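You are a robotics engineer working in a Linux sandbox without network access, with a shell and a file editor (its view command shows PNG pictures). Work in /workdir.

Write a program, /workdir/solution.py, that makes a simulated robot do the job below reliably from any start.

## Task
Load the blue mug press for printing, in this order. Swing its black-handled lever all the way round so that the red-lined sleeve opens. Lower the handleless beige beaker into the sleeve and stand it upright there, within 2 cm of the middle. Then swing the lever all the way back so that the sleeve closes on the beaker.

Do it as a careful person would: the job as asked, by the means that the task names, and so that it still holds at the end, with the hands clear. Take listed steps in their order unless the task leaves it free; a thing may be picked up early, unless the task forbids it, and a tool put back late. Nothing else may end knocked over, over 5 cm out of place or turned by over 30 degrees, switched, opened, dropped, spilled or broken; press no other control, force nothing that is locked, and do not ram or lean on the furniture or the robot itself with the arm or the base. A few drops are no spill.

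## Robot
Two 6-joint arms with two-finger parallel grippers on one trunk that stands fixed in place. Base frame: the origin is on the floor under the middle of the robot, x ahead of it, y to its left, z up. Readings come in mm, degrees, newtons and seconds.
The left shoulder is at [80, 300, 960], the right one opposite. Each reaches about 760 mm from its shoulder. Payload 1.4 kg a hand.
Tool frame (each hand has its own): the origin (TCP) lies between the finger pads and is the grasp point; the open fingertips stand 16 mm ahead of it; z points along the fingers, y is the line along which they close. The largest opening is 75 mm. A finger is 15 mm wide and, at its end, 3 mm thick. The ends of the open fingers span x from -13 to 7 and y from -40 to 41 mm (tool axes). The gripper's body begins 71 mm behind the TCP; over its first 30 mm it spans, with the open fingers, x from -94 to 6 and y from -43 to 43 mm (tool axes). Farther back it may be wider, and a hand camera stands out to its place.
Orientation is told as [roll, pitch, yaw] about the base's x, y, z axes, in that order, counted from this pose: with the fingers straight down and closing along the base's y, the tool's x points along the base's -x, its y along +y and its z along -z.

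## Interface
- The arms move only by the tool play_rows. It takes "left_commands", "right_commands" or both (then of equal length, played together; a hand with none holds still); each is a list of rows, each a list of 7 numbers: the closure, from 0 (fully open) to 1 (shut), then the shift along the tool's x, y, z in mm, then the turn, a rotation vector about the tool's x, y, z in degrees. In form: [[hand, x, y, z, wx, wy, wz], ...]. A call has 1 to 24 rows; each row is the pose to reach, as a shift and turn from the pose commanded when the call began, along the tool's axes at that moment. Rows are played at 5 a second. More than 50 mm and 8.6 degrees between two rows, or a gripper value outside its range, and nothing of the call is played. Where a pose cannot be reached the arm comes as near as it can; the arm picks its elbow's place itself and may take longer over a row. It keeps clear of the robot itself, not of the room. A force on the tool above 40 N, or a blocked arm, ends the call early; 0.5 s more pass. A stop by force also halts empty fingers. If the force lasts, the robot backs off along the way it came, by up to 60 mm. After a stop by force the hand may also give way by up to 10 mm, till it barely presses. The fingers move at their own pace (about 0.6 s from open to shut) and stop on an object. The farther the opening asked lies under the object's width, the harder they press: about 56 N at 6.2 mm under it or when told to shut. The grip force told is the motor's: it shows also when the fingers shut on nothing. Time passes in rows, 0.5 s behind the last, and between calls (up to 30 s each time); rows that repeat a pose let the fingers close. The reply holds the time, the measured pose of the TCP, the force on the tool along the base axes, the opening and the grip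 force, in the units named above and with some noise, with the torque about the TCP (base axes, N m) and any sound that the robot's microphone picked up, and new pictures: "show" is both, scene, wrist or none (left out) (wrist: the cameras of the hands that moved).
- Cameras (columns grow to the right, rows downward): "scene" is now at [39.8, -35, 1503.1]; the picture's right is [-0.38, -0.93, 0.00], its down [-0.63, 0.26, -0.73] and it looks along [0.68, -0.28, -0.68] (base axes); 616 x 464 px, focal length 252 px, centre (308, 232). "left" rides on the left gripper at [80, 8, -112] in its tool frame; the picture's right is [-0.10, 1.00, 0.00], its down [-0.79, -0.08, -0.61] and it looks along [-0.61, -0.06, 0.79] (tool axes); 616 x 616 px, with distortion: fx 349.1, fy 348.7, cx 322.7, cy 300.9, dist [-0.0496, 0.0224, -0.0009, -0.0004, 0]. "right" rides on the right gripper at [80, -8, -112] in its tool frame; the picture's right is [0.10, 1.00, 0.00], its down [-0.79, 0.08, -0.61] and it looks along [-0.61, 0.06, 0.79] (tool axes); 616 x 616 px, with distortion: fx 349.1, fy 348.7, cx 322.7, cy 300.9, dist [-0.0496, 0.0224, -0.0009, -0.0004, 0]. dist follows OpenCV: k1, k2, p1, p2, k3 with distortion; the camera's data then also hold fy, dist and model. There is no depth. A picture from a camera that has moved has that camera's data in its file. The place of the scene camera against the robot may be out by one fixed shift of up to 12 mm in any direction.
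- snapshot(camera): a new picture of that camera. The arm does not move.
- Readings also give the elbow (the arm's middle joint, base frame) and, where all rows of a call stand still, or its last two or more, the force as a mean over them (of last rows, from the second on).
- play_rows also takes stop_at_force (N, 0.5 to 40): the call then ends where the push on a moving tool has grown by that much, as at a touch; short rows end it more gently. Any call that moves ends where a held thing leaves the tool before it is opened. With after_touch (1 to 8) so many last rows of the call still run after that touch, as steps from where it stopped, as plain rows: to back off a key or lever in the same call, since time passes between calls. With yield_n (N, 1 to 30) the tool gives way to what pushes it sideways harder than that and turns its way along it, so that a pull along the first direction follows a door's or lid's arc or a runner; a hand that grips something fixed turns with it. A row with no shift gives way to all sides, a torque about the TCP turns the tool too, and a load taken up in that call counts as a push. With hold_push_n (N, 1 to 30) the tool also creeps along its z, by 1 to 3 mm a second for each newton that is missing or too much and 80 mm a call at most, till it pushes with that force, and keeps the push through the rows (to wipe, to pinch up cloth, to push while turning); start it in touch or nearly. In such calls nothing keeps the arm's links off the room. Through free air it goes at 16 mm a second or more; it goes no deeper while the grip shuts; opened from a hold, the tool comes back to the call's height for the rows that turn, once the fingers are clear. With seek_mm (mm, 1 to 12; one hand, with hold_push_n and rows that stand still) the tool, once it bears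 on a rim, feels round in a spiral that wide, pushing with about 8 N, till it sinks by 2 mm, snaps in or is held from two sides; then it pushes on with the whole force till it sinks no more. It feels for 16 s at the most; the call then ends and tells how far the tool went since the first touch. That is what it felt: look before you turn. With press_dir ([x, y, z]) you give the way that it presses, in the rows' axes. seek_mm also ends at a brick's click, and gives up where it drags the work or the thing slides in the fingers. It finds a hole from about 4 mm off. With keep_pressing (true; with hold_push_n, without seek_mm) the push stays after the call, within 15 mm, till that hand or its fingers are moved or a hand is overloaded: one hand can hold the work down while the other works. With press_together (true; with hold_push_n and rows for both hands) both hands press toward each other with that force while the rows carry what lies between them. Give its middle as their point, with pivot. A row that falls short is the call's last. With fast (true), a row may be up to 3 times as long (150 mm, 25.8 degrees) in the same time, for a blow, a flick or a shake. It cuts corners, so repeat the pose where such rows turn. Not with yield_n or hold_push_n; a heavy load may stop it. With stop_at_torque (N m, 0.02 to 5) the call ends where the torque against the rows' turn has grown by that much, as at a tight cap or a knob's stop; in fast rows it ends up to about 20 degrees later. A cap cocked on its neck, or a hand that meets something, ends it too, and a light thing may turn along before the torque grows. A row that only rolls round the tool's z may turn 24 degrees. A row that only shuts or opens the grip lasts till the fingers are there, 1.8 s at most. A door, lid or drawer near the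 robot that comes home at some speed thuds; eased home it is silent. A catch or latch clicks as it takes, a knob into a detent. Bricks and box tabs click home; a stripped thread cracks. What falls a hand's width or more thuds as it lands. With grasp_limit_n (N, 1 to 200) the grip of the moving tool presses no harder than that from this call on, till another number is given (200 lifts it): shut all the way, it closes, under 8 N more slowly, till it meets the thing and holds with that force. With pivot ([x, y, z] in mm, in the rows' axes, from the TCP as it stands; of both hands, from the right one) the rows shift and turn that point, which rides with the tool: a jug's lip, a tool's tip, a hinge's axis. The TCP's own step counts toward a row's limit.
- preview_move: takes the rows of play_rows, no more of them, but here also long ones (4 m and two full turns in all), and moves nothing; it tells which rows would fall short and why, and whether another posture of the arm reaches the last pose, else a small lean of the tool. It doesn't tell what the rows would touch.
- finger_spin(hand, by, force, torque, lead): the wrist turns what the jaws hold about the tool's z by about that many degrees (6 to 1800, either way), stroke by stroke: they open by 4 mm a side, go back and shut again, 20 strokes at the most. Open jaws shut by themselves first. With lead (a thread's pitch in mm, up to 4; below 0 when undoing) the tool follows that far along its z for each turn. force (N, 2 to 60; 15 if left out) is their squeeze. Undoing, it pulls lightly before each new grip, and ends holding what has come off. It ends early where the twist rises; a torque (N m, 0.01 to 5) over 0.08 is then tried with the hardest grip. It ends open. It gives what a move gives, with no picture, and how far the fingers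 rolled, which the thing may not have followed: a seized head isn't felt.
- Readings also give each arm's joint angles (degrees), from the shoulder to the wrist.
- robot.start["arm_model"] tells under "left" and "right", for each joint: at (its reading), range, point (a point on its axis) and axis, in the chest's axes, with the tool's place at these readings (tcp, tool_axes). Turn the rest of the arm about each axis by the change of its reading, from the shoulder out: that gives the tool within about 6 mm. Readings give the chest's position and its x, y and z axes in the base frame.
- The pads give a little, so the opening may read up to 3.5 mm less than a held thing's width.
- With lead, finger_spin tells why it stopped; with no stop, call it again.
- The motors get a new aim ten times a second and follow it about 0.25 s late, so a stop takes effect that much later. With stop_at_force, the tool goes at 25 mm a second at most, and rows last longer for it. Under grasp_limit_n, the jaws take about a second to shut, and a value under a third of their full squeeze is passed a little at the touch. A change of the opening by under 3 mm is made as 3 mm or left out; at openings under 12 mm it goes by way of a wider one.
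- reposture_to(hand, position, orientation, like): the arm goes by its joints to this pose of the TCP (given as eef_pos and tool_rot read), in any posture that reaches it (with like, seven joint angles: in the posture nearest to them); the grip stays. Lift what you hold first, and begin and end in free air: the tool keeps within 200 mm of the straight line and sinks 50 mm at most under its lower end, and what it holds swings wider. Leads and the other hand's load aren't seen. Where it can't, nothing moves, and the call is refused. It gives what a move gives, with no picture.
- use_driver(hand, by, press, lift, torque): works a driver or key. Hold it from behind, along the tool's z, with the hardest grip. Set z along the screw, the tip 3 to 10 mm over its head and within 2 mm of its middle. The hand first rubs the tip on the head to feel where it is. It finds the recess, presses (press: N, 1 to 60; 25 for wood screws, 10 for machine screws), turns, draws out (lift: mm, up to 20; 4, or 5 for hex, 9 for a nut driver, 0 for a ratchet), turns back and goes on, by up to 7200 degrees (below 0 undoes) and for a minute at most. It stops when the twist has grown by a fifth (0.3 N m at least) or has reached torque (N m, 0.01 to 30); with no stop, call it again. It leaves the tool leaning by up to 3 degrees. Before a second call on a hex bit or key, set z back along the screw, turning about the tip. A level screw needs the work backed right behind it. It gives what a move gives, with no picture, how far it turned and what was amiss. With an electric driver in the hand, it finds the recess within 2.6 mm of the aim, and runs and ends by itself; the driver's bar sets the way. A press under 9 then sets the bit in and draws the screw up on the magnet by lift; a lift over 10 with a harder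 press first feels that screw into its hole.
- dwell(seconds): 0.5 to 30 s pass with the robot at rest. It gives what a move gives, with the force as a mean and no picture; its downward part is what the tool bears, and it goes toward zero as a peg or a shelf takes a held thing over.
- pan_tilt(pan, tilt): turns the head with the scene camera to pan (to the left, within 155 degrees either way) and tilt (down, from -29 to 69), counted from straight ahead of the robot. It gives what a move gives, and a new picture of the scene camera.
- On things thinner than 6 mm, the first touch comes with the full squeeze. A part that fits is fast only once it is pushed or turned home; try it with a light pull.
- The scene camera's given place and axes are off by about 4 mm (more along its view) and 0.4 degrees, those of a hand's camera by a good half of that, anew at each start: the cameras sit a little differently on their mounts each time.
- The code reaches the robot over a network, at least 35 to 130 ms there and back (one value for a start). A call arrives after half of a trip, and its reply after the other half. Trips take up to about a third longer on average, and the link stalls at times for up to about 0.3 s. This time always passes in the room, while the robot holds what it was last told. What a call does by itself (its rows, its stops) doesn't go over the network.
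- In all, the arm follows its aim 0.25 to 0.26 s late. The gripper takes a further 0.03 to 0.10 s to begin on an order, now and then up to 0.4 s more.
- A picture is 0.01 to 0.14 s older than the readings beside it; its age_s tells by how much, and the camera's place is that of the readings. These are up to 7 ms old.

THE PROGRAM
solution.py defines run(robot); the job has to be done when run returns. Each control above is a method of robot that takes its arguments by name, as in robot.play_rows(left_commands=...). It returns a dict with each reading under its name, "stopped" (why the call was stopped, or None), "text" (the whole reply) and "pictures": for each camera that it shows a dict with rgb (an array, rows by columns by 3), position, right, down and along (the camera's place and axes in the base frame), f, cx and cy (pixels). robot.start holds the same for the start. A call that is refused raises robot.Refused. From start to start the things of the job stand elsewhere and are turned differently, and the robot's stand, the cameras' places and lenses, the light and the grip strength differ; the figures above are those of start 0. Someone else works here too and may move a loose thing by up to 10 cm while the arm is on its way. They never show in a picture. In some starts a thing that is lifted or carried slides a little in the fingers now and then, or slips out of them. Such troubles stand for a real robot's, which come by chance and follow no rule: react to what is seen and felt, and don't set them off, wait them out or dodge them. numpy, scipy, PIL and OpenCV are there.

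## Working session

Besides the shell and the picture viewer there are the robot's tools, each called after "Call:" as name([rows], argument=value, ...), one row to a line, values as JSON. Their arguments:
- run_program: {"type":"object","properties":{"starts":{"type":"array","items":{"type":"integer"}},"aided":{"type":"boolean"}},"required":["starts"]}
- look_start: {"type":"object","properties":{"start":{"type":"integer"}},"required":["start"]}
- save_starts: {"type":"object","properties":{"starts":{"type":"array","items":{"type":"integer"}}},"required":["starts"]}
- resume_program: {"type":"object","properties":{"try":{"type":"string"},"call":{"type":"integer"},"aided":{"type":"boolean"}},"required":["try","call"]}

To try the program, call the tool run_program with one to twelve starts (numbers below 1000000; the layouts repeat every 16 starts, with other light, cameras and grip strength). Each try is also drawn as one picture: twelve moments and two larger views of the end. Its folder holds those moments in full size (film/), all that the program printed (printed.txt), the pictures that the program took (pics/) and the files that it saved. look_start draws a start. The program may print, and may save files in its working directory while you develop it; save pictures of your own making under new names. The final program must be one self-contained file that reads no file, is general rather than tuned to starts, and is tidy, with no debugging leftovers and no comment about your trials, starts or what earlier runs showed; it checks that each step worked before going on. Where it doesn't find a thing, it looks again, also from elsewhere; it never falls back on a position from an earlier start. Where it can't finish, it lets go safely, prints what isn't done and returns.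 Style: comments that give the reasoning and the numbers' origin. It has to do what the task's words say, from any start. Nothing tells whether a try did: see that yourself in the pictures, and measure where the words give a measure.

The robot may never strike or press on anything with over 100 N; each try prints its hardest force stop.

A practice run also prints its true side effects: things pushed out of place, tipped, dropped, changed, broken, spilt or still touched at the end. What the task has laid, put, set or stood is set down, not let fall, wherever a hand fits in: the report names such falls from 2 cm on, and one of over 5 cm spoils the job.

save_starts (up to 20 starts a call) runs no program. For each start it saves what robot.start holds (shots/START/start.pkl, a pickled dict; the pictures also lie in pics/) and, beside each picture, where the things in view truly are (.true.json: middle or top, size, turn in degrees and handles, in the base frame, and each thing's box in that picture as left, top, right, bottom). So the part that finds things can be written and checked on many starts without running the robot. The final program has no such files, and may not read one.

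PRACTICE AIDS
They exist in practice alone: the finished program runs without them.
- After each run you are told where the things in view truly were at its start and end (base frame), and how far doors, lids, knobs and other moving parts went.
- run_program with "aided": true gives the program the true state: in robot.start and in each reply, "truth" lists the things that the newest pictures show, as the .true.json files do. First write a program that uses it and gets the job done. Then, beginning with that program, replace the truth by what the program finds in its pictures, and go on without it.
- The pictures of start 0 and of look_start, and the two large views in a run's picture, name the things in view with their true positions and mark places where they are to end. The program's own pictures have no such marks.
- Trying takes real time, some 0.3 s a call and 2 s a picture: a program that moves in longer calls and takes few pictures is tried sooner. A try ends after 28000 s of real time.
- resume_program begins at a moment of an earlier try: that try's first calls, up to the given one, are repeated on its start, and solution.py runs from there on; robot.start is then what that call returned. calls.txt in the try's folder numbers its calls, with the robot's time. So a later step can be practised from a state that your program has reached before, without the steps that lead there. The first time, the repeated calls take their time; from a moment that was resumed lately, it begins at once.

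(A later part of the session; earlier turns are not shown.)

```bash
cd /workdir; cat dev/p6_job.py
```

```text
# ---------------------------------------------------------------------------
# The job
# ---------------------------------------------------------------------------

UP = np.array([0, 0, 1.0])

# Places for the beaker's foot, in the press frame.  It ends 1 mm behind the
# sleeve's middle: 5 mm clear of the fixed half, and near enough to it that the
# closing jaw doesn't tip it on the way there.
IN_SLEEVE = np.array([1.0, 0.0, CRADLE_Z])
OVER_SLEEVE = np.array([-25.0, -8.0, SLEEVE_TOP + 8])  # the open halves are both 17 mm off
BESIDE_PRESS = np.array([-100.0, -160.0, 0.0])         # by the base plate's free front corner

LOW = 24.0   # carrying height: clear of the bench, and a beaker that slips lands standing
SAG = 14.0   # the loaded hand has to be asked this much higher
FINGERTIP = np.array([6.0, 0.0, 16.0])  # its lower corner, in tool axes


def upright(place, azimuth):
    return pose(turn([0, 0, azimuth]), place)


def facing(frame, azimuth):
    """The same round beaker, with its frame spun about its axis so that x points along the azimuth."""
    side = np.cross(frame[:3, 2], heading(azimuth))
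    side /= norm(side)
    return pose(np.c_[np.cross(side, frame[:3, 2]), side, frame[:3, 2]], frame[:3, 3])


def pinch(tilt, chord=33.0):
    """Tool pose, in the beaker's frame, that takes its right wall with the fingers along x.

    The slanting inner finger lies along a chord of the wall, 33 mm from the
    axis.  It dips in as far as the chord's length allows, 21 mm at most: a
    longer chord would hold the pads away from the wall between its ends.
    """
    ahead = 11 * np.cos(np.radians(tilt))  # of the fingertip's upper corner
    dip = min(21.0, (chord - ahead) / np.tan(np.radians(tilt)))
    behind = dip * np.tan(np.radians(tilt))
    axes = hand_axes(0, tilt)
    return pose(axes, [(behind - ahead) / 2, -33, BEAKER_HEIGHT - dip] - axes @ FINGERTIP)


def near_sleeve(place):
    return norm(place[:2] - OVER_SLEEVE[:2]) < 90


class Job:
    def __init__(self, robot):
        self.robot, self.reply = robot, robot.start
        self.press = None    # in the base frame
        self.lever = 0.0     # degrees open
        self.beaker = None   # pose of its foot in the press frame
        self.left, self.right = self.arms = Arm(self, "left"), Arm(self, "right")

    # Looking ----------------------------------------------------------------

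    def scenery(self, lever=True, beaker=True):
        """What a picture should show.  The beaker, and a lever yet to be measured, only hide things."""
        parts = PRESS + placed(lever_pose(self.lever), LEVER, colours=lever)
        return parts + (placed(self.beaker, BEAKER, False) if beaker and self.beaker is not None else [])

    def park(self, arm):
        """Beside the trunk and over the bench's height, out of the head camera's way."""
        if not arm.parked:
            arm.travel(pose(hand_axes(10 * arm.side, 35), (320, 370 * arm.side, 1100)))
        arm.parked = True

    def head_picture(self, pan, tilt):
        self.reply = self.snap = self.robot.pan_tilt(pan=pan, tilt=tilt)
        self.truth()
        return Picture(self.reply["pictures"]["scene"])

    def survey(self):
        for arm in self.arms:  # the hands start low, close to the bench's edge
            arm.glide([shifted(arm.command, (-50, 0, 40)), shifted(arm.command, (-50, 0, 130))], rest=0)
            self.park(arm)
        for pan, tilt in ((0, 47), (15, 42), (-20, 42), (45, 40), (-50, 40)):
            picture = self.head_picture(pan, tilt)
            self.press = find_press(picture)
            if self.press is not None:
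                camera = inv(self.press) @ picture.stated_pose
                self.lever = find_lever(picture, camera) or 0.0
                self.beaker = find_beaker(picture, camera, self.scenery())
                print("press", self.press[:3, 3], "lever", self.lever, "beaker", self.beaker is not None and self.beaker[:3, 3])
                return
        raise Trouble("the mug press is not to be seen")

    def view_from_hand(self, arm, place, distance=320.0):
        """A hand picture from high over everything, with the place just under the fingers."""
        azimuth = arm.bearing(place)
        for tilt in range(36, 80, 3):
            axes = hand_axes(azimuth, tilt)
            view = pose(axes, place - distance * axes @ [-0.25, 0, 0.97] - axes @ arm.mount[:3, 3])
            if arm.reaches(view):
                break
        arm.travel(arm.aim(view))
        return arm.look(self.scenery())

    def view_press(self, arm):
        """Look at the press, which also tells where this hand truly is."""
        for place in ((-25, 15, 70), (-25, -25 * arm.side, 90), (-45, 45 * arm.side, 80)):
            picture = self.view_from_hand(arm, np.array(place, float))
            if picture.located:
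                return picture
        raise Trouble(f"the {arm.name} hand's camera doesn't find the press")

    def truth(self):
        for t in self.snap.get("truth", []):
            if "beaker" in t["name"] or "clamp" in t["name"]:
                print("      TRUE", t["name"], t["centre"], t.get("tilt"), t.get("now"))

    # The lever --------------------------------------------------------------

    def handle_grasp(self, arm, opened):
        """The fingers round the top of the handle, over the lever's steel arm and spring.

        They point along the arm as far as they can while staying within 35
        degrees of the lever, so that it is pushed by a pad, not pulled by friction.
        Angles past the stops lie straight on along the tangent.
        """
        within = np.clip(opened, 0, LEVER_TRAVEL)
        handle = apply(lever_pose(within), HANDLE_SHUT)
        inward = np.degrees(np.arctan2(*(PIVOT - handle)[1::-1]))
        axes = hand_axes(inward + np.clip(arm.bearing(handle) - inward, -35, 35), 65)
        handle += np.radians(opened - within) * np.cross(handle - PIVOT, UP)
        return pose(axes, handle + 117 * UP - axes @ [6, 0, -8])

    def lever_in_hand(self, arm):
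        """The lever's angle by the place of the hand that holds it."""
        now, shut = apply(arm.tool(), [6, 0, -8]) - PIVOT, HANDLE_SHUT - PIVOT
        return np.degrees(np.arctan2(np.cross(now, shut)[2], now[:2] @ shut[:2]))

    def see_lever(self, arm, picture):
        """Measure the lever's angle, near where it was if it is there; look again if need be."""
        hiding = [] if self.beaker is None else placed(self.beaker, BEAKER)
        for _ in range(3):
            for around, doubt in ((self.lever, 4), (LEVER_TRAVEL / 2, 25)):
                opened = find_lever(picture, picture.camera, around, doubt, hiding)
                if opened is not None:
                    self.lever = opened
                    print("lever seen", round(opened, 1))
                    self.truth()
                    return
            picture = self.view_press(arm)
        raise Trouble("the lever's handle is not to be seen")

    def face_handle(self, arm):
        """Stand 65 mm before the handle with open fingers, and measure the lever from there."""
        arm.set_opening(52)
        arm.move(self.handle_grasp(arm, self.lever) @ pose(place=(-15, 0, -65)), step=25)
        self.see_lever(arm, arm.look(self.scenery(lever=False)))

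    def push_lever(self, arm, goal):
        """Take the handle and lead it along its arc until it comes up against its stop."""
        grasp = self.handle_grasp(arm, self.lever)
        arm.move(grasp, step=15)
        arm.approach(grasp, (0.8, 0.8), within=4)
        # A light grip lets the round handle turn between the pads.
        if arm.grip(0, grasp_limit_n=15) > HANDLE_RADIUS:
            way = np.sign(goal - self.lever)
            arc = np.linspace(self.lever, goal + 3 * way, int(abs(goal - self.lever) / 3) + 2)
            free = arm.move(*(self.handle_grasp(arm, angle) for angle in arc[1:]), step=10)
            # The soft arm trails by 4 to 8 degrees and the jaw's spring takes about
            # 10 N, so lead on until the lever stands still under 16 N.
            for past in range(8, 25, 4) if free else ():
                before = self.lever_in_hand(arm)
                free = arm.move(self.handle_grasp(arm, goal + past * way), step=10)
                stands = way * (self.lever_in_hand(arm) - before) < 1
                print("      past", past, "is", round(self.lever_in_hand(arm), 1), "F", round(norm(arm.read("wrist_force")[:2]), 1))
                if not free or (stands and past >= 12 and norm(arm.read("wrist_force")[:2]) > 16):
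                    break
            arm.move(self.handle_grasp(arm, self.lever_in_hand(arm) + 1.5 * way), step=10)  # ease off
            self.lever = np.clip(self.lever_in_hand(arm), 0, LEVER_TRAVEL)
        arm.grip(52)

    def swing_lever(self, goal):
        way = 1 if goal else -1
        able = [arm for past in (24, 16, 8) for arm in self.arms if all(
            arm.reaches(self.handle_grasp(arm, angle)) for angle in (0, 30, LEVER_TRAVEL, goal + past * way))]
        if not able:
            raise Trouble("neither arm reaches the lever")
        arm = able[0]
        print("LEVER", arm.name)
        self.see_lever(arm, self.view_press(arm))
        self.face_handle(arm)
        for _ in range(4):
            before = self.lever
            self.push_lever(arm, goal)
            self.face_handle(arm)
            # The pictures are good to about a degree; where they say a little
            # more, a second push that moves nothing shows that it is the stop.
            short = abs(self.lever - goal)
            if short < 1.5 or (short < 3.5 and abs(self.lever - before) < 1):
                return arm
        raise Trouble(f"the lever stays {short:.0f} degrees short of its stop")

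    # The beaker -------------------------------------------------------------

    def locate_beaker(self):
        """Find the beaker afresh: with the head, then from elsewhere with each hand."""
        self.beaker = None
        for arm in self.arms:
            self.park(arm)
        ahead = np.degrees(np.arctan2(*self.press[1::-1, 3]))
        for pan, tilt in ((ahead - 12, 47), (ahead - 28, 52), (ahead + 15, 45)):
            picture = self.head_picture(round(pan), tilt)
            self.beaker = find_beaker(picture, inv(self.press) @ picture.stated_pose, self.scenery())
            if self.beaker is not None:
                print("beaker at", self.beaker[:3, 3].round(1))
                return
        for arm, place in ((self.right, (-50, -200, 60)), (self.left, (-50, 150, 60))):
            self.view_press(arm)
            picture = self.view_from_hand(arm, np.array(place, float), 360)
            self.beaker = find_beaker(picture, picture.camera, self.scenery())
            self.park(arm)
            if self.beaker is not None:
                return
        raise Trouble("the beaker is not to be seen")

    def see_beaker(self, arm, doubt, picture=None):
        """Correct the beaker's pose by a hand picture; False if it isn't where it was thought."""
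        picture = picture or arm.look(self.scenery())
        fit = fit_beaker(picture, picture.camera, self.beaker, doubt, self.scenery(beaker=False))
        if fit:  # what is measured well is its pose against the hand
            self.beaker = arm.tool() @ arm.mount @ inv(picture.camera) @ fit.pose
            print("   beaker", fit.agree, fit.seen, "foot", self.beaker[:3, 3].round(1), "lean", lean(self.beaker).round(1), "x", fit.x.round(1))
        else:
            print("   beaker not seen", DEBUG[-1].agree, DEBUG[-1].seen)
        self.truth()
        return fit is not None

    def stance(self, arm, place):
        """The upright beaker at a place, its x turned the way that this arm's fingers point there."""
        if near_sleeve(place):  # the fingers stand in its gap, and the camera clears the lever
            return upright(place, np.clip(arm.bearing(place), -10, 10))
        return upright(place, arm.bearing(place) - 13)  # a hand at the right wall reaches farthest so

    def route(self, goal):
        """The legs of a carry: places for the beaker's foot, and the mm a row to go there.

        It travels low, drawn out to the bench's free front first.  Only at the
        press is it raised, in one short sweep that lowers it into the sleeve.
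        """
        start = self.beaker[:3, 3]
        legs = [([start + (LOW + SAG) * UP], 8)]  # here the arm takes up the load
        if goal is BESIDE_PRESS or start[1] < BESIDE_PRESS[1] - 20:
            legs.append(([np.array([min(start[0], -60), start[1], LOW]), BESIDE_PRESS + LOW * UP], 15))
        if goal is IN_SLEEVE:
            away = (legs[-1][0][-1] - OVER_SLEEVE) * [1, 1, 0]
            if norm(away) > 40:
                legs.append(([OVER_SLEEVE + away - 45 * UP, OVER_SLEEVE + away * min(1, 100 / norm(away)),
                              OVER_SLEEVE, OVER_SLEEVE + (8, 3, -78)], 28))
            legs.append(([IN_SLEEVE + 14 * UP], 8))
        return legs

    def hand_for(self, arm, place, hold, most=16, elbow=25):
        """Tool pose for the held beaker at a place, leaned back as far as the reach asks, or None."""
        for back in range(0, most + 1, 2):
            hand = self.stance(arm, place) @ pose(turn([0, -back, 0])) @ inv(hold)
            if arm.reaches(shifted(hand, SAG * UP), elbow):
                return hand
        return None

    def plan(self):
        """Arm, goal and hand tilt for the next carry; the steeper the hand, the deeper its pinch.

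        What no arm brings to the sleeve with a good pinch is first stood beside the press.
        """
        start = self.beaker[:3, 3]
        for goal, tilts in ((IN_SLEEVE, range(48, 63, 2)), (BESIDE_PRESS, range(48, 75, 2)),
                            (IN_SLEEVE, range(64, 75, 2))):
            # It is taken and put down upright, with a well bent arm; on the way it may lean.
            needs = [(goal + 14 * UP, 0, 46), (start, 0, 42)]
            needs += [(place, 10, 25) for places, _ in self.route(goal) for place in places]
            for tilt in tilts if goal is IN_SLEEVE or norm(start - goal) > 30 else ():
                for arm in (self.right, self.left):
                    if all(self.hand_for(arm, place, inv(pinch(tilt)), most, elbow) is not None
                           for place, most, elbow in needs):
                        return arm, goal, tilt
        raise Trouble("neither arm reaches the beaker")

    def shut_on_wall(self, arm, azimuth, hold):
        """Bring the open fingers down astride the wall and shut them; their opening then, or 0."""
        def grasp():
            return facing(self.beaker, azimuth) @ hold

        arm.approach(shifted(grasp(), UP), (0.5, 0.6, 0.7, 0.8, 0.8, 0.8))
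        if not self.see_beaker(arm, spread(1.5, 1.5, 4, 4, 3)):
            return 0.0
        print("   pinch miss", change_between(arm.tool(), grasp()).round(1))
        if norm(grasp()[:3, 3] - arm.tool()[:3, 3]) > 12:
            return 0.0
        arm.approach(grasp(), (0.8, 0.8))
        return arm.grip(0, grasp_limit_n=200)

    def take_beaker(self, arm, tilt):
        """Pinch the beaker's wall, looking on the way because it may have been moved."""
        azimuth = azimuth_of(self.stance(arm, self.beaker[:3, 3])[:3, 0])
        shallow = pinch(tilt, chord=21)

        def over(higher, back=0.0, turned=0.0):
            return shifted(facing(self.beaker, azimuth + turned) @ shallow, higher * UP - back * heading(azimuth))

        arm.set_opening(28)
        arm.travel(arm.aim(over(55, 60)))
        if not self.see_beaker(arm, spread(1.5, 1.5, 8, 8, 5)):
            return False
        arm.move(over(26), step=20)
        if not self.see_beaker(arm, spread(1.5, 1.5, 4, 4, 3)):
            return False
        arm.approach(over(26), (0.8, 0.8), within=6)
        # A first, shallow pinch turns the beaker until its wall lies flat between
        # the pads.  Fingers that stay wider apart than the wall is thick are
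        # wedged on it and would creep; they lie flat a little farther round.
        width = self.shut_on_wall(arm, azimuth, shallow)
        print("   width", width)
        if width > BEAKER_WALL + 2 and not near_sleeve(self.beaker[:3, 3]) and arm.reaches(over(0, turned=27)):
            azimuth += 27
            arm.grip(28)
            arm.approach(over(0), (1,))
            width = self.shut_on_wall(arm, azimuth, shallow)
            print("   width", width)
        arm.grip(28)
        if self.see_beaker(arm, spread(1.5, 1.5, 6, 6, 3)):
            arm.loaded = self.shut_on_wall(arm, azimuth, pinch(tilt)) > 1
            print("   width", arm.read("grip_width"))
        return arm.loaded

    def still_holds(self, arm, hold):
        """Whether the fingers feel the wall; if so, see how the beaker now sits in them."""
        self.beaker = arm.tool() @ hold
        if arm.read("grip_width") < 1:
            return False
        picture = arm.look(self.scenery())
        if not self.see_beaker(arm, spread(3, 3, 3, 3, 3), picture):
            self.see_beaker(arm, spread(10, 10, 8, 8, 8), picture)
        print("   hold", change_between(pinch(self.tilt), inv(self.beaker) @ arm.tool()).round(1))
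        return True

    def set_down(self, arm, target):
        """Lower the beaker in steps of 3 mm, steering it to the target, until it no longer sinks."""
        hold = inv(arm.tool()) @ self.beaker
        heights = [self.beaker[2, 3]]
        for _ in range(30):
            above = heights[-1] - target[2, 3]
            steer = 0.5 * change_between(arm.tool(), target @ inv(hold)) * (above > 5)
            arm.shift(np.r_[np.clip(steer[:3], -1, 1), np.clip(steer[3:5], -4, 4), -3 if above < 20 else -6])
            self.beaker = arm.tool() @ hold
            heights.append(self.beaker[2, 3])
            if arm.read("grip_width") < 1 or (len(heights) > 3 and heights[-4] - heights[-1] < 2 and above < 14):
                break
        print("   heights", np.round(heights, 1))
        return arm.read("grip_width") >= 1

    def carry(self, arm, goal):
        """Bring the beaker to the goal and set it down.  False if it has to be taken anew."""
        self.beaker = facing(self.beaker, azimuth_of(arm.tool()[:3, 2]))
        floor = self.beaker[2, 3]
        for places, step in self.route(goal):
            hold = inv(arm.tool()) @ self.beaker
            hands = [self.hand_for(arm, place, hold) for place in places]
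            depth = BEAKER_HEIGHT - apply(inv(hold), FINGERTIP)[2]
            # A beaker that has slid toward the fingertips is not raised over the sleeve.
            if any(hand is None for hand in hands) or (depth < 9 and any(p is OVER_SLEEVE for p in places)):
                print("REGRIP", depth)
                self.set_down(arm, upright(np.r_[self.beaker[:2, 3], floor], azimuth_of(self.beaker[:3, 0])))
                return False
            arm.follow(*hands, step=step)
            if not self.still_holds(arm, hold):
                print("LOST")
                return False
        return self.set_down(arm, self.stance(arm, goal))

    def let_go(self, arm):
        """Open the fingers a little, and draw them out of the beaker: up, then up and back."""
        arm.grip(22)
        risen = shifted(arm.command, 28 * UP)
        arm.glide([risen, shifted(risen, 30 * UP - 35 * heading(azimuth_of(risen[:3, 2])))], step=10)

    def beaker_stands(self, arm):
        """Whether a look from outside shows the beaker upright in the middle of the sleeve."""
        self.beaker = pose(place=IN_SLEEVE)
        return (self.see_beaker(arm, spread(2, 2, 5, 5, 2), self.view_press(arm))
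                and norm(self.beaker[:2, 3]) < 14 and lean(self.beaker) < 8)

    def load_beaker(self):
        for _ in range(8):
            self.locate_beaker()
            arm, goal, tilt = self.plan()
            self.tilt = tilt
            print("PLAN", arm.name, goal, tilt)
            if not arm.measured:
                self.view_press(arm)
            put_down = self.take_beaker(arm, tilt) and self.carry(arm, goal)
            if put_down:
                self.still_holds(arm, inv(arm.tool()) @ self.beaker)
            self.let_go(arm)
            if put_down and goal is IN_SLEEVE and self.beaker_stands(arm):
                return self.park(arm)
        raise Trouble("the beaker doesn't stand in the sleeve")


def run(robot):
    job = Job(robot)
    try:
        job.survey()
        job.swing_lever(LEVER_TRAVEL)
        job.load_beaker()
        arm = job.swing_lever(0.0)
        print("stands", job.beaker_stands(arm))
        job.park(arm)
        job.head_picture(0, 47)
        print("Done")
    except Trouble as trouble:
        print("Not done:", trouble)
    finally:
        dump()
```

```bash
cd /workdir; cat dev/p1_base.py dev/p5_arm.py
```

```text
from collections import namedtuple

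import cv2
import numpy as np
from scipy.ndimage import map_coordinates
from scipy.spatial.transform import Rotation

# ---------------------------------------------------------------------------
# Poses: 4 x 4 matrices, in mm and degrees
# ---------------------------------------------------------------------------

inv = np.linalg.inv
norm = np.linalg.norm
FINGERS_DOWN = np.diag([-1.0, 1.0, -1.0])  # tool axes at roll = pitch = yaw = 0


def turn(rotvec):
    return cv2.Rodrigues(np.radians(np.asarray(rotvec, float)))[0]


def turn_vector(rotation):
    return Rotation.from_matrix(rotation).as_rotvec(degrees=True)


def pose(rotation=np.eye(3), place=(0, 0, 0)):
    result = np.eye(4)
    result[:3, :3], result[:3, 3] = rotation, place
    return result


def apply(frame, points):
    return np.asarray(points, float) @ frame[:3, :3].T + frame[:3, 3]


def nudged(frame, change):
    """The frame turned about its own origin by change[:3], then shifted by change[3:]."""
    return pose(turn(change[:3]) @ frame[:3, :3], frame[:3, 3] + change[3:])


def shifted(frame, shift):
    return pose(frame[:3, :3], frame[:3, 3] + shift)


def change_between(first, second):
    """The change that nudges the first frame into the second."""
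    return np.r_[turn_vector(second[:3, :3] @ first[:3, :3].T), second[:3, 3] - first[:3, 3]]


def heading(azimuth):
    return np.array([np.cos(np.radians(azimuth)), np.sin(np.radians(azimuth)), 0.0])


def azimuth_of(direction):
    return np.degrees(np.arctan2(direction[1], direction[0]))


def hand_axes(azimuth, tilt):
    """Fingers raised by tilt from straight down toward the azimuth, closing level."""
    return turn([0, 0, azimuth]) @ turn([0, -tilt, 0]) @ FINGERS_DOWN


def lean(frame):
    """Angle between the frame's z and the vertical."""
    return np.degrees(np.arccos(np.clip(frame[2, 2], -1, 1)))


def spread(*sigmas):
    return np.diag(np.square(np.array(sigmas, float)))


# ---------------------------------------------------------------------------
# The arms
# ---------------------------------------------------------------------------

class Trouble(Exception):
    """A step that didn't work, and can't be made to."""


Measurement = namedtuple("Measurement", "joints terms error noise")
SCATTER = spread(0.15, 0.15, 0.15, 0.6, 0.6, 0.6)  # of the hand's error, from picture to picture


class Arm:
    """One arm, moved to true poses in the press frame.

    The hand truly lies some degrees and up to 2 cm from where the motors read
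    it.  Every hand picture that shows the press measures that error, and a
    Gaussian process carries the measurements over to other postures.
    """

    def __init__(self, job, name):
        self.job, self.name = job, name
        self.side = 1 if name == "left" else -1
        start = job.robot.start
        model = start["arm_model"][name]
        self.used = [i for i, (low, high) in enumerate(model["range"]) if low < high]
        chest = pose(np.array(start["chest axes"]).T, start["chest position"])
        self.rest, self.limits, axes, points = (
            np.array(model[key], float)[self.used] for key in ("at", "range", "axis", "point"))
        self.axes = (axes / norm(axes, axis=1)[:, None]) @ chest[:3, :3].T
        self.points = apply(chest, points)
        self.rest_tool = chest @ pose(
            Rotation.from_matrix(np.array(model["tool_axes"]).T).as_matrix(), model["tcp"])
        self.command = self.reading()
        self.closure = 0.0
        self.parked = False
        self.mount = inv(self.command) @ Picture(start["pictures"][name]).stated_pose
        self.loaded = False
        self.measured = []

    # Readings ---------------------------------------------------------------

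    def read(self, what):
        return self.job.reply[f"{self.name}_{what}"]

    def reading(self):
        rotation = Rotation.from_euler("xyz", self.read("tool_rot"), degrees=True).as_matrix()
        return pose(rotation @ FINGERS_DOWN, self.read("eef_pos"))

    def joints(self):
        return np.array(self.read("joint angles"), float)[self.used]

    # Kinematics -------------------------------------------------------------

    def chain(self, joints):
        """The tool's pose in the base frame, and its change per degree of each joint."""
        frame, axes, points = np.eye(4), [], []
        for axis, point, angle in zip(self.axes, self.points, joints - self.rest):
            axes.append(frame[:3, :3] @ axis)
            points.append(apply(frame, point))
            rotation = turn(axis * angle)
            frame = frame @ pose(rotation, point - rotation @ point)
        tool = frame @ self.rest_tool
        return tool, np.c_[axes, np.radians(np.cross(axes, tool[:3, 3] - points))].T

    def solve(self, target, spare=4.0):
        """Joints for a pose in the base frame, and whether they reach it with degrees to spare."""
        low, high = self.limits[:, 0] + spare, self.limits[:, 1] - spare
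        low[2] += 3 * spare  # the elbow is straight at about 13 degrees
        joints = self.rest + [0, 0, 0, -30, 0, 0]
        weights = np.array([3.5] * 3 + [1] * 3)  # a degree moves the wrist by 3.5 mm
        for _ in range(40):
            tool, slopes = self.chain(joints)
            miss, slopes = weights * change_between(tool, target), weights[:, None] * slopes
            if norm(miss) < 0.1:
                break
            step = np.linalg.solve(slopes.T @ slopes + 0.01 * np.eye(6), slopes.T @ miss)
            joints, before = np.clip(joints + step * min(1, 25 / np.abs(step).max()), low, high), joints
            if norm(joints - before) < 0.01:
                break
        return joints, norm(miss) < 0.5

    # Where the hand truly is ------------------------------------------------

    def error_terms(self, joints):
        """What one standard deviation of each steady cause adds to the error."""
        tool, slopes = self.chain(joints)
        zero = np.zeros((3, 3))
        return np.c_[slopes * [1, 1, 1, 1.5, 1.5, 4],    # joint zeros, the wrist's the worst
                     np.r_[zero, 10 * np.eye(3)],        # the head camera's placing of the press
                     np.r_[0.4 * np.eye(3), zero],
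                     np.r_[zero, 4 * tool[:3, :3]],      # a shift in the hand
                     self.loaded * np.diag([0.5, 0.5, 0.2, 1.5, 1.5, 4])]  # bending under the beaker

    def error(self, joints, measured=None):
        """Mean and covariance of the nudge from the read pose to the true one."""
        def kernel(a, b):
            apart = np.sum(np.square(a.joints - b.joints))
            return (a.terms @ b.terms.T
                    + np.exp(-apart / (2 * 40 ** 2)) * spread(0.4, 0.4, 0.4, 2, 2, 2)     # sag
                    + np.exp(-apart / (2 * 8 ** 2)) * spread(0.25, 0.25, 0.25, 1, 1, 1))  # play

        measured = self.measured if measured is None else measured
        here = Measurement(joints, self.error_terms(joints), None, None)
        mean, covariance = np.zeros(6), kernel(here, here)
        if measured:
            among = np.block([[kernel(a, b) + (a.noise if a is b else 0) for b in measured] for a in measured])
            across = np.hstack([kernel(here, b) for b in measured])
            gain = np.linalg.solve(among, across.T).T
            mean, covariance = gain @ np.concatenate([m.error for m in measured]), covariance - gain @ across.T
        return mean, covariance + SCATTER

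    def tool(self):
        """The true pose of the tool in the press frame."""
        return inv(self.job.press) @ nudged(self.reading(), self.error(self.joints())[0])

    def aim(self, target):
        """What the motors read when the tool truly is at a pose in the press frame."""
        wanted = motors = self.job.press @ target
        for _ in range(2):
            motors = nudged(wanted, -self.error(self.solve(motors)[0])[0])
        return motors

    def reaches(self, target, elbow=25):
        """Whether the tool gets there with the elbow at least so bent: a straight arm wavers."""
        joints, reached = self.solve(self.aim(target))
        return reached and joints[2] >= elbow

    def bearing(self, place):
        """Azimuth of a place in the press frame, seen from this arm's shoulder."""
        return azimuth_of(place - apply(inv(self.job.press), self.points[0]))

    def look(self, parts):
        """A hand picture and its camera's pose in the press frame.

        Where enough of the parts (known, in the press frame) is in view, they
        correct that pose and what is known of the arm's error.
        """
        snap = self.job.robot.snapshot(camera=self.name)
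        self.job.snap = snap
        picture = Picture(snap["pictures"][self.name])
        picture.cover = [points for points, _ in placed(inv(self.mount), hand_parts(self.read("grip_width")))]
        joints, reading = self.joints(), picture.stated_pose @ inv(self.mount)

        def camera_at(error):
            return inv(self.job.press) @ nudged(reading, error) @ self.mount

        picture.camera, picture.located = camera_at(self.error(joints)[0]), False
        # If the press is in full view but not where earlier pictures put it, start afresh.
        for measured, least in ((self.measured, 22), ([], 60)):
            mean, covariance = self.error(joints, measured)
            fit = Fit(picture, parts, camera_at, mean, covariance)
            print(f"   look {self.name} {fit.agree}/{fit.seen} err", fit.x.round(1), "new", (fit.x - mean).round(1), "sd", np.sqrt(np.diag(covariance)).round(1), "AFRESH" * (least > 22))
            DEBUG.append(fit)
            if fit.agree >= least and fit.share > (0.6 if measured and fit.agree >= 45 else 0.72):
                noise = inv(fit.information + inv(spread(5, 5, 5, 30, 30, 30)))
                alone = fit.x + noise @ np.linalg.solve(covariance, fit.x - mean)  # the prior taken out again
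                self.measured = measured + [Measurement(joints, self.error_terms(joints), alone, noise + SCATTER)]
                picture.camera, picture.located = camera_at(fit.x), True
            if picture.located or not measured or fit.seen < 70:
                return picture
        return picture

    # Moving -----------------------------------------------------------------

    def play(self, poses, **options):
        """Command poses (base frame), one a row.  False if the robot stopped short."""
        self.parked = False
        for first in range(0, len(poses), 24):
            part = poses[first:first + 24]
            steps = [inv(self.command) @ target for target in part]
            rows = [[float(v) for v in (self.closure, *step[:3, 3], *turn_vector(step[:3, :3]))] for step in steps]
            reply = self.job.reply = self.job.robot.play_rows(**{f"{self.name}_commands": rows}, **options)
            self.command = part[-1]
            print("  ", self.name, "t", reply["t"], "n", len(rows), "at", self.tool()[:3, 3].round(1) if self.job.press is not None else "", "lag", change_between(self.command, self.reading()).round(1), "q", self.joints(), "dq", (self.solve(self.reading(), 0)[0] - self.solve(self.command, 0)[0]).round(1), "F", self.read("wrist_force"), self.read("moment"), "w", self.read("grip_width"), self.read("gripper_force"), reply["stopped"] or "", [(k, v) for k, v in reply.items() if "reach" in k or "sound" in k or "heard" in k] or "")
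            if reply["stopped"] or any("out of reach" in key for key in reply):
                self.command = self.reading()  # the robot has given up the rest of the command
                return False
        return True

    def ease(self, poses, rest, **options):
        """Play a way, which starts at the present command, with its last two rows spread over five.

        A hard stop throws the hand 2 cm across the joints' play, unseen by the
        motors, and it takes a second to sink back.
        """
        if len(poses) > 2:
            first, middle, last = poses[-3:]
            poses = poses[:-2] + [nudged(first, 0.75 * change_between(first, middle))] + [
                nudged(middle, share * change_between(middle, last)) for share in (0.3, 0.7, 0.9, 1)]
        return self.play(poses[1:] + poses[-1:] * rest, **options)

    def glide(self, goals, step=40.0, rest=1, **options):
        """Straight lines through poses in the base frame, step mm or 7 degrees a row at most."""
        poses = [self.command]
        for goal in goals:
            start, change = poses[-1], change_between(poses[-1], goal)
            count = int(max(norm(change[3:]) / step, norm(change[:3]) / min(7, step / 2))) + 1
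            poses += [nudged(start, change * (i + 1) / count) for i in range(count)]
        return self.ease(poses, rest, **options)

    def move(self, *targets, **options):
        return self.glide([self.aim(target) for target in targets], **options)

    def travel(self, motors):
        """A long way in free air.  Even turns of the joints stay in reach throughout."""
        start, end = self.solve(self.command, 0)[0], self.solve(motors)[0]
        for count in range(int(np.abs(end - start).max() / 8) + 1, 80):
            poses = [self.command] + [self.chain(start + (end - start) * (i + 1) / count)[0] for i in range(count)]
            changes = np.array([change_between(a, b) for a, b in zip(poses, poses[1:])])
            if norm(changes[:, 3:], axis=1).max() < 42 and norm(changes[:, :3], axis=1).max() < 7.5:
                break
        return self.ease(poses, 5)

    def shift(self, change, **options):
        """Move by a change in the base frame's axes, whatever the hand now lags behind."""
        return self.glide([nudged(self.command, change)], **options)

    def lag(self):
        """How far the command lies beyond the hand: friction and a load make up to 2 cm.

        The arm pushes with about 1 N for each mm that it is held back, so no
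        more than 28 mm of this is ever made up for.
        """
        lag = change_between(self.reading(), self.command)
        return lag * min(1, 28 / (norm(lag[3:]) + 0.1), 6 / (norm(lag[:3]) + 0.1))

    def follow(self, *targets, **options):
        """Move through targets, with the command as far beyond each as it is beyond the hand now."""
        return self.glide([nudged(self.aim(target), self.lag()) for target in targets], **options)

    def approach(self, target, gains, within=2.5, step=8.0):
        """Move by these shares of what the readings say is still to go.

        The lag changes sides with the way of the joints, so shares under 1
        keep the hand from overshooting.
        """
        motors = self.aim(target)
        for gain in gains:
            miss = change_between(self.reading(), motors)
            if norm(miss[3:]) < within and norm(miss[:3]) < 0.6 * within:
                break
            if not self.glide([nudged(nudged(self.reading(), gain * miss), self.lag())], step=step):
                return False
        return True

    def set_opening(self, opening):
        """The opening (mm) that the fingers go to with the next rows."""
        self.loaded = False
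        self.closure = 1 - opening / 75

    def grip(self, opening, **options):
        self.set_opening(opening)
        self.play([self.command] * 4, **options)
        return self.read("grip_width")
```

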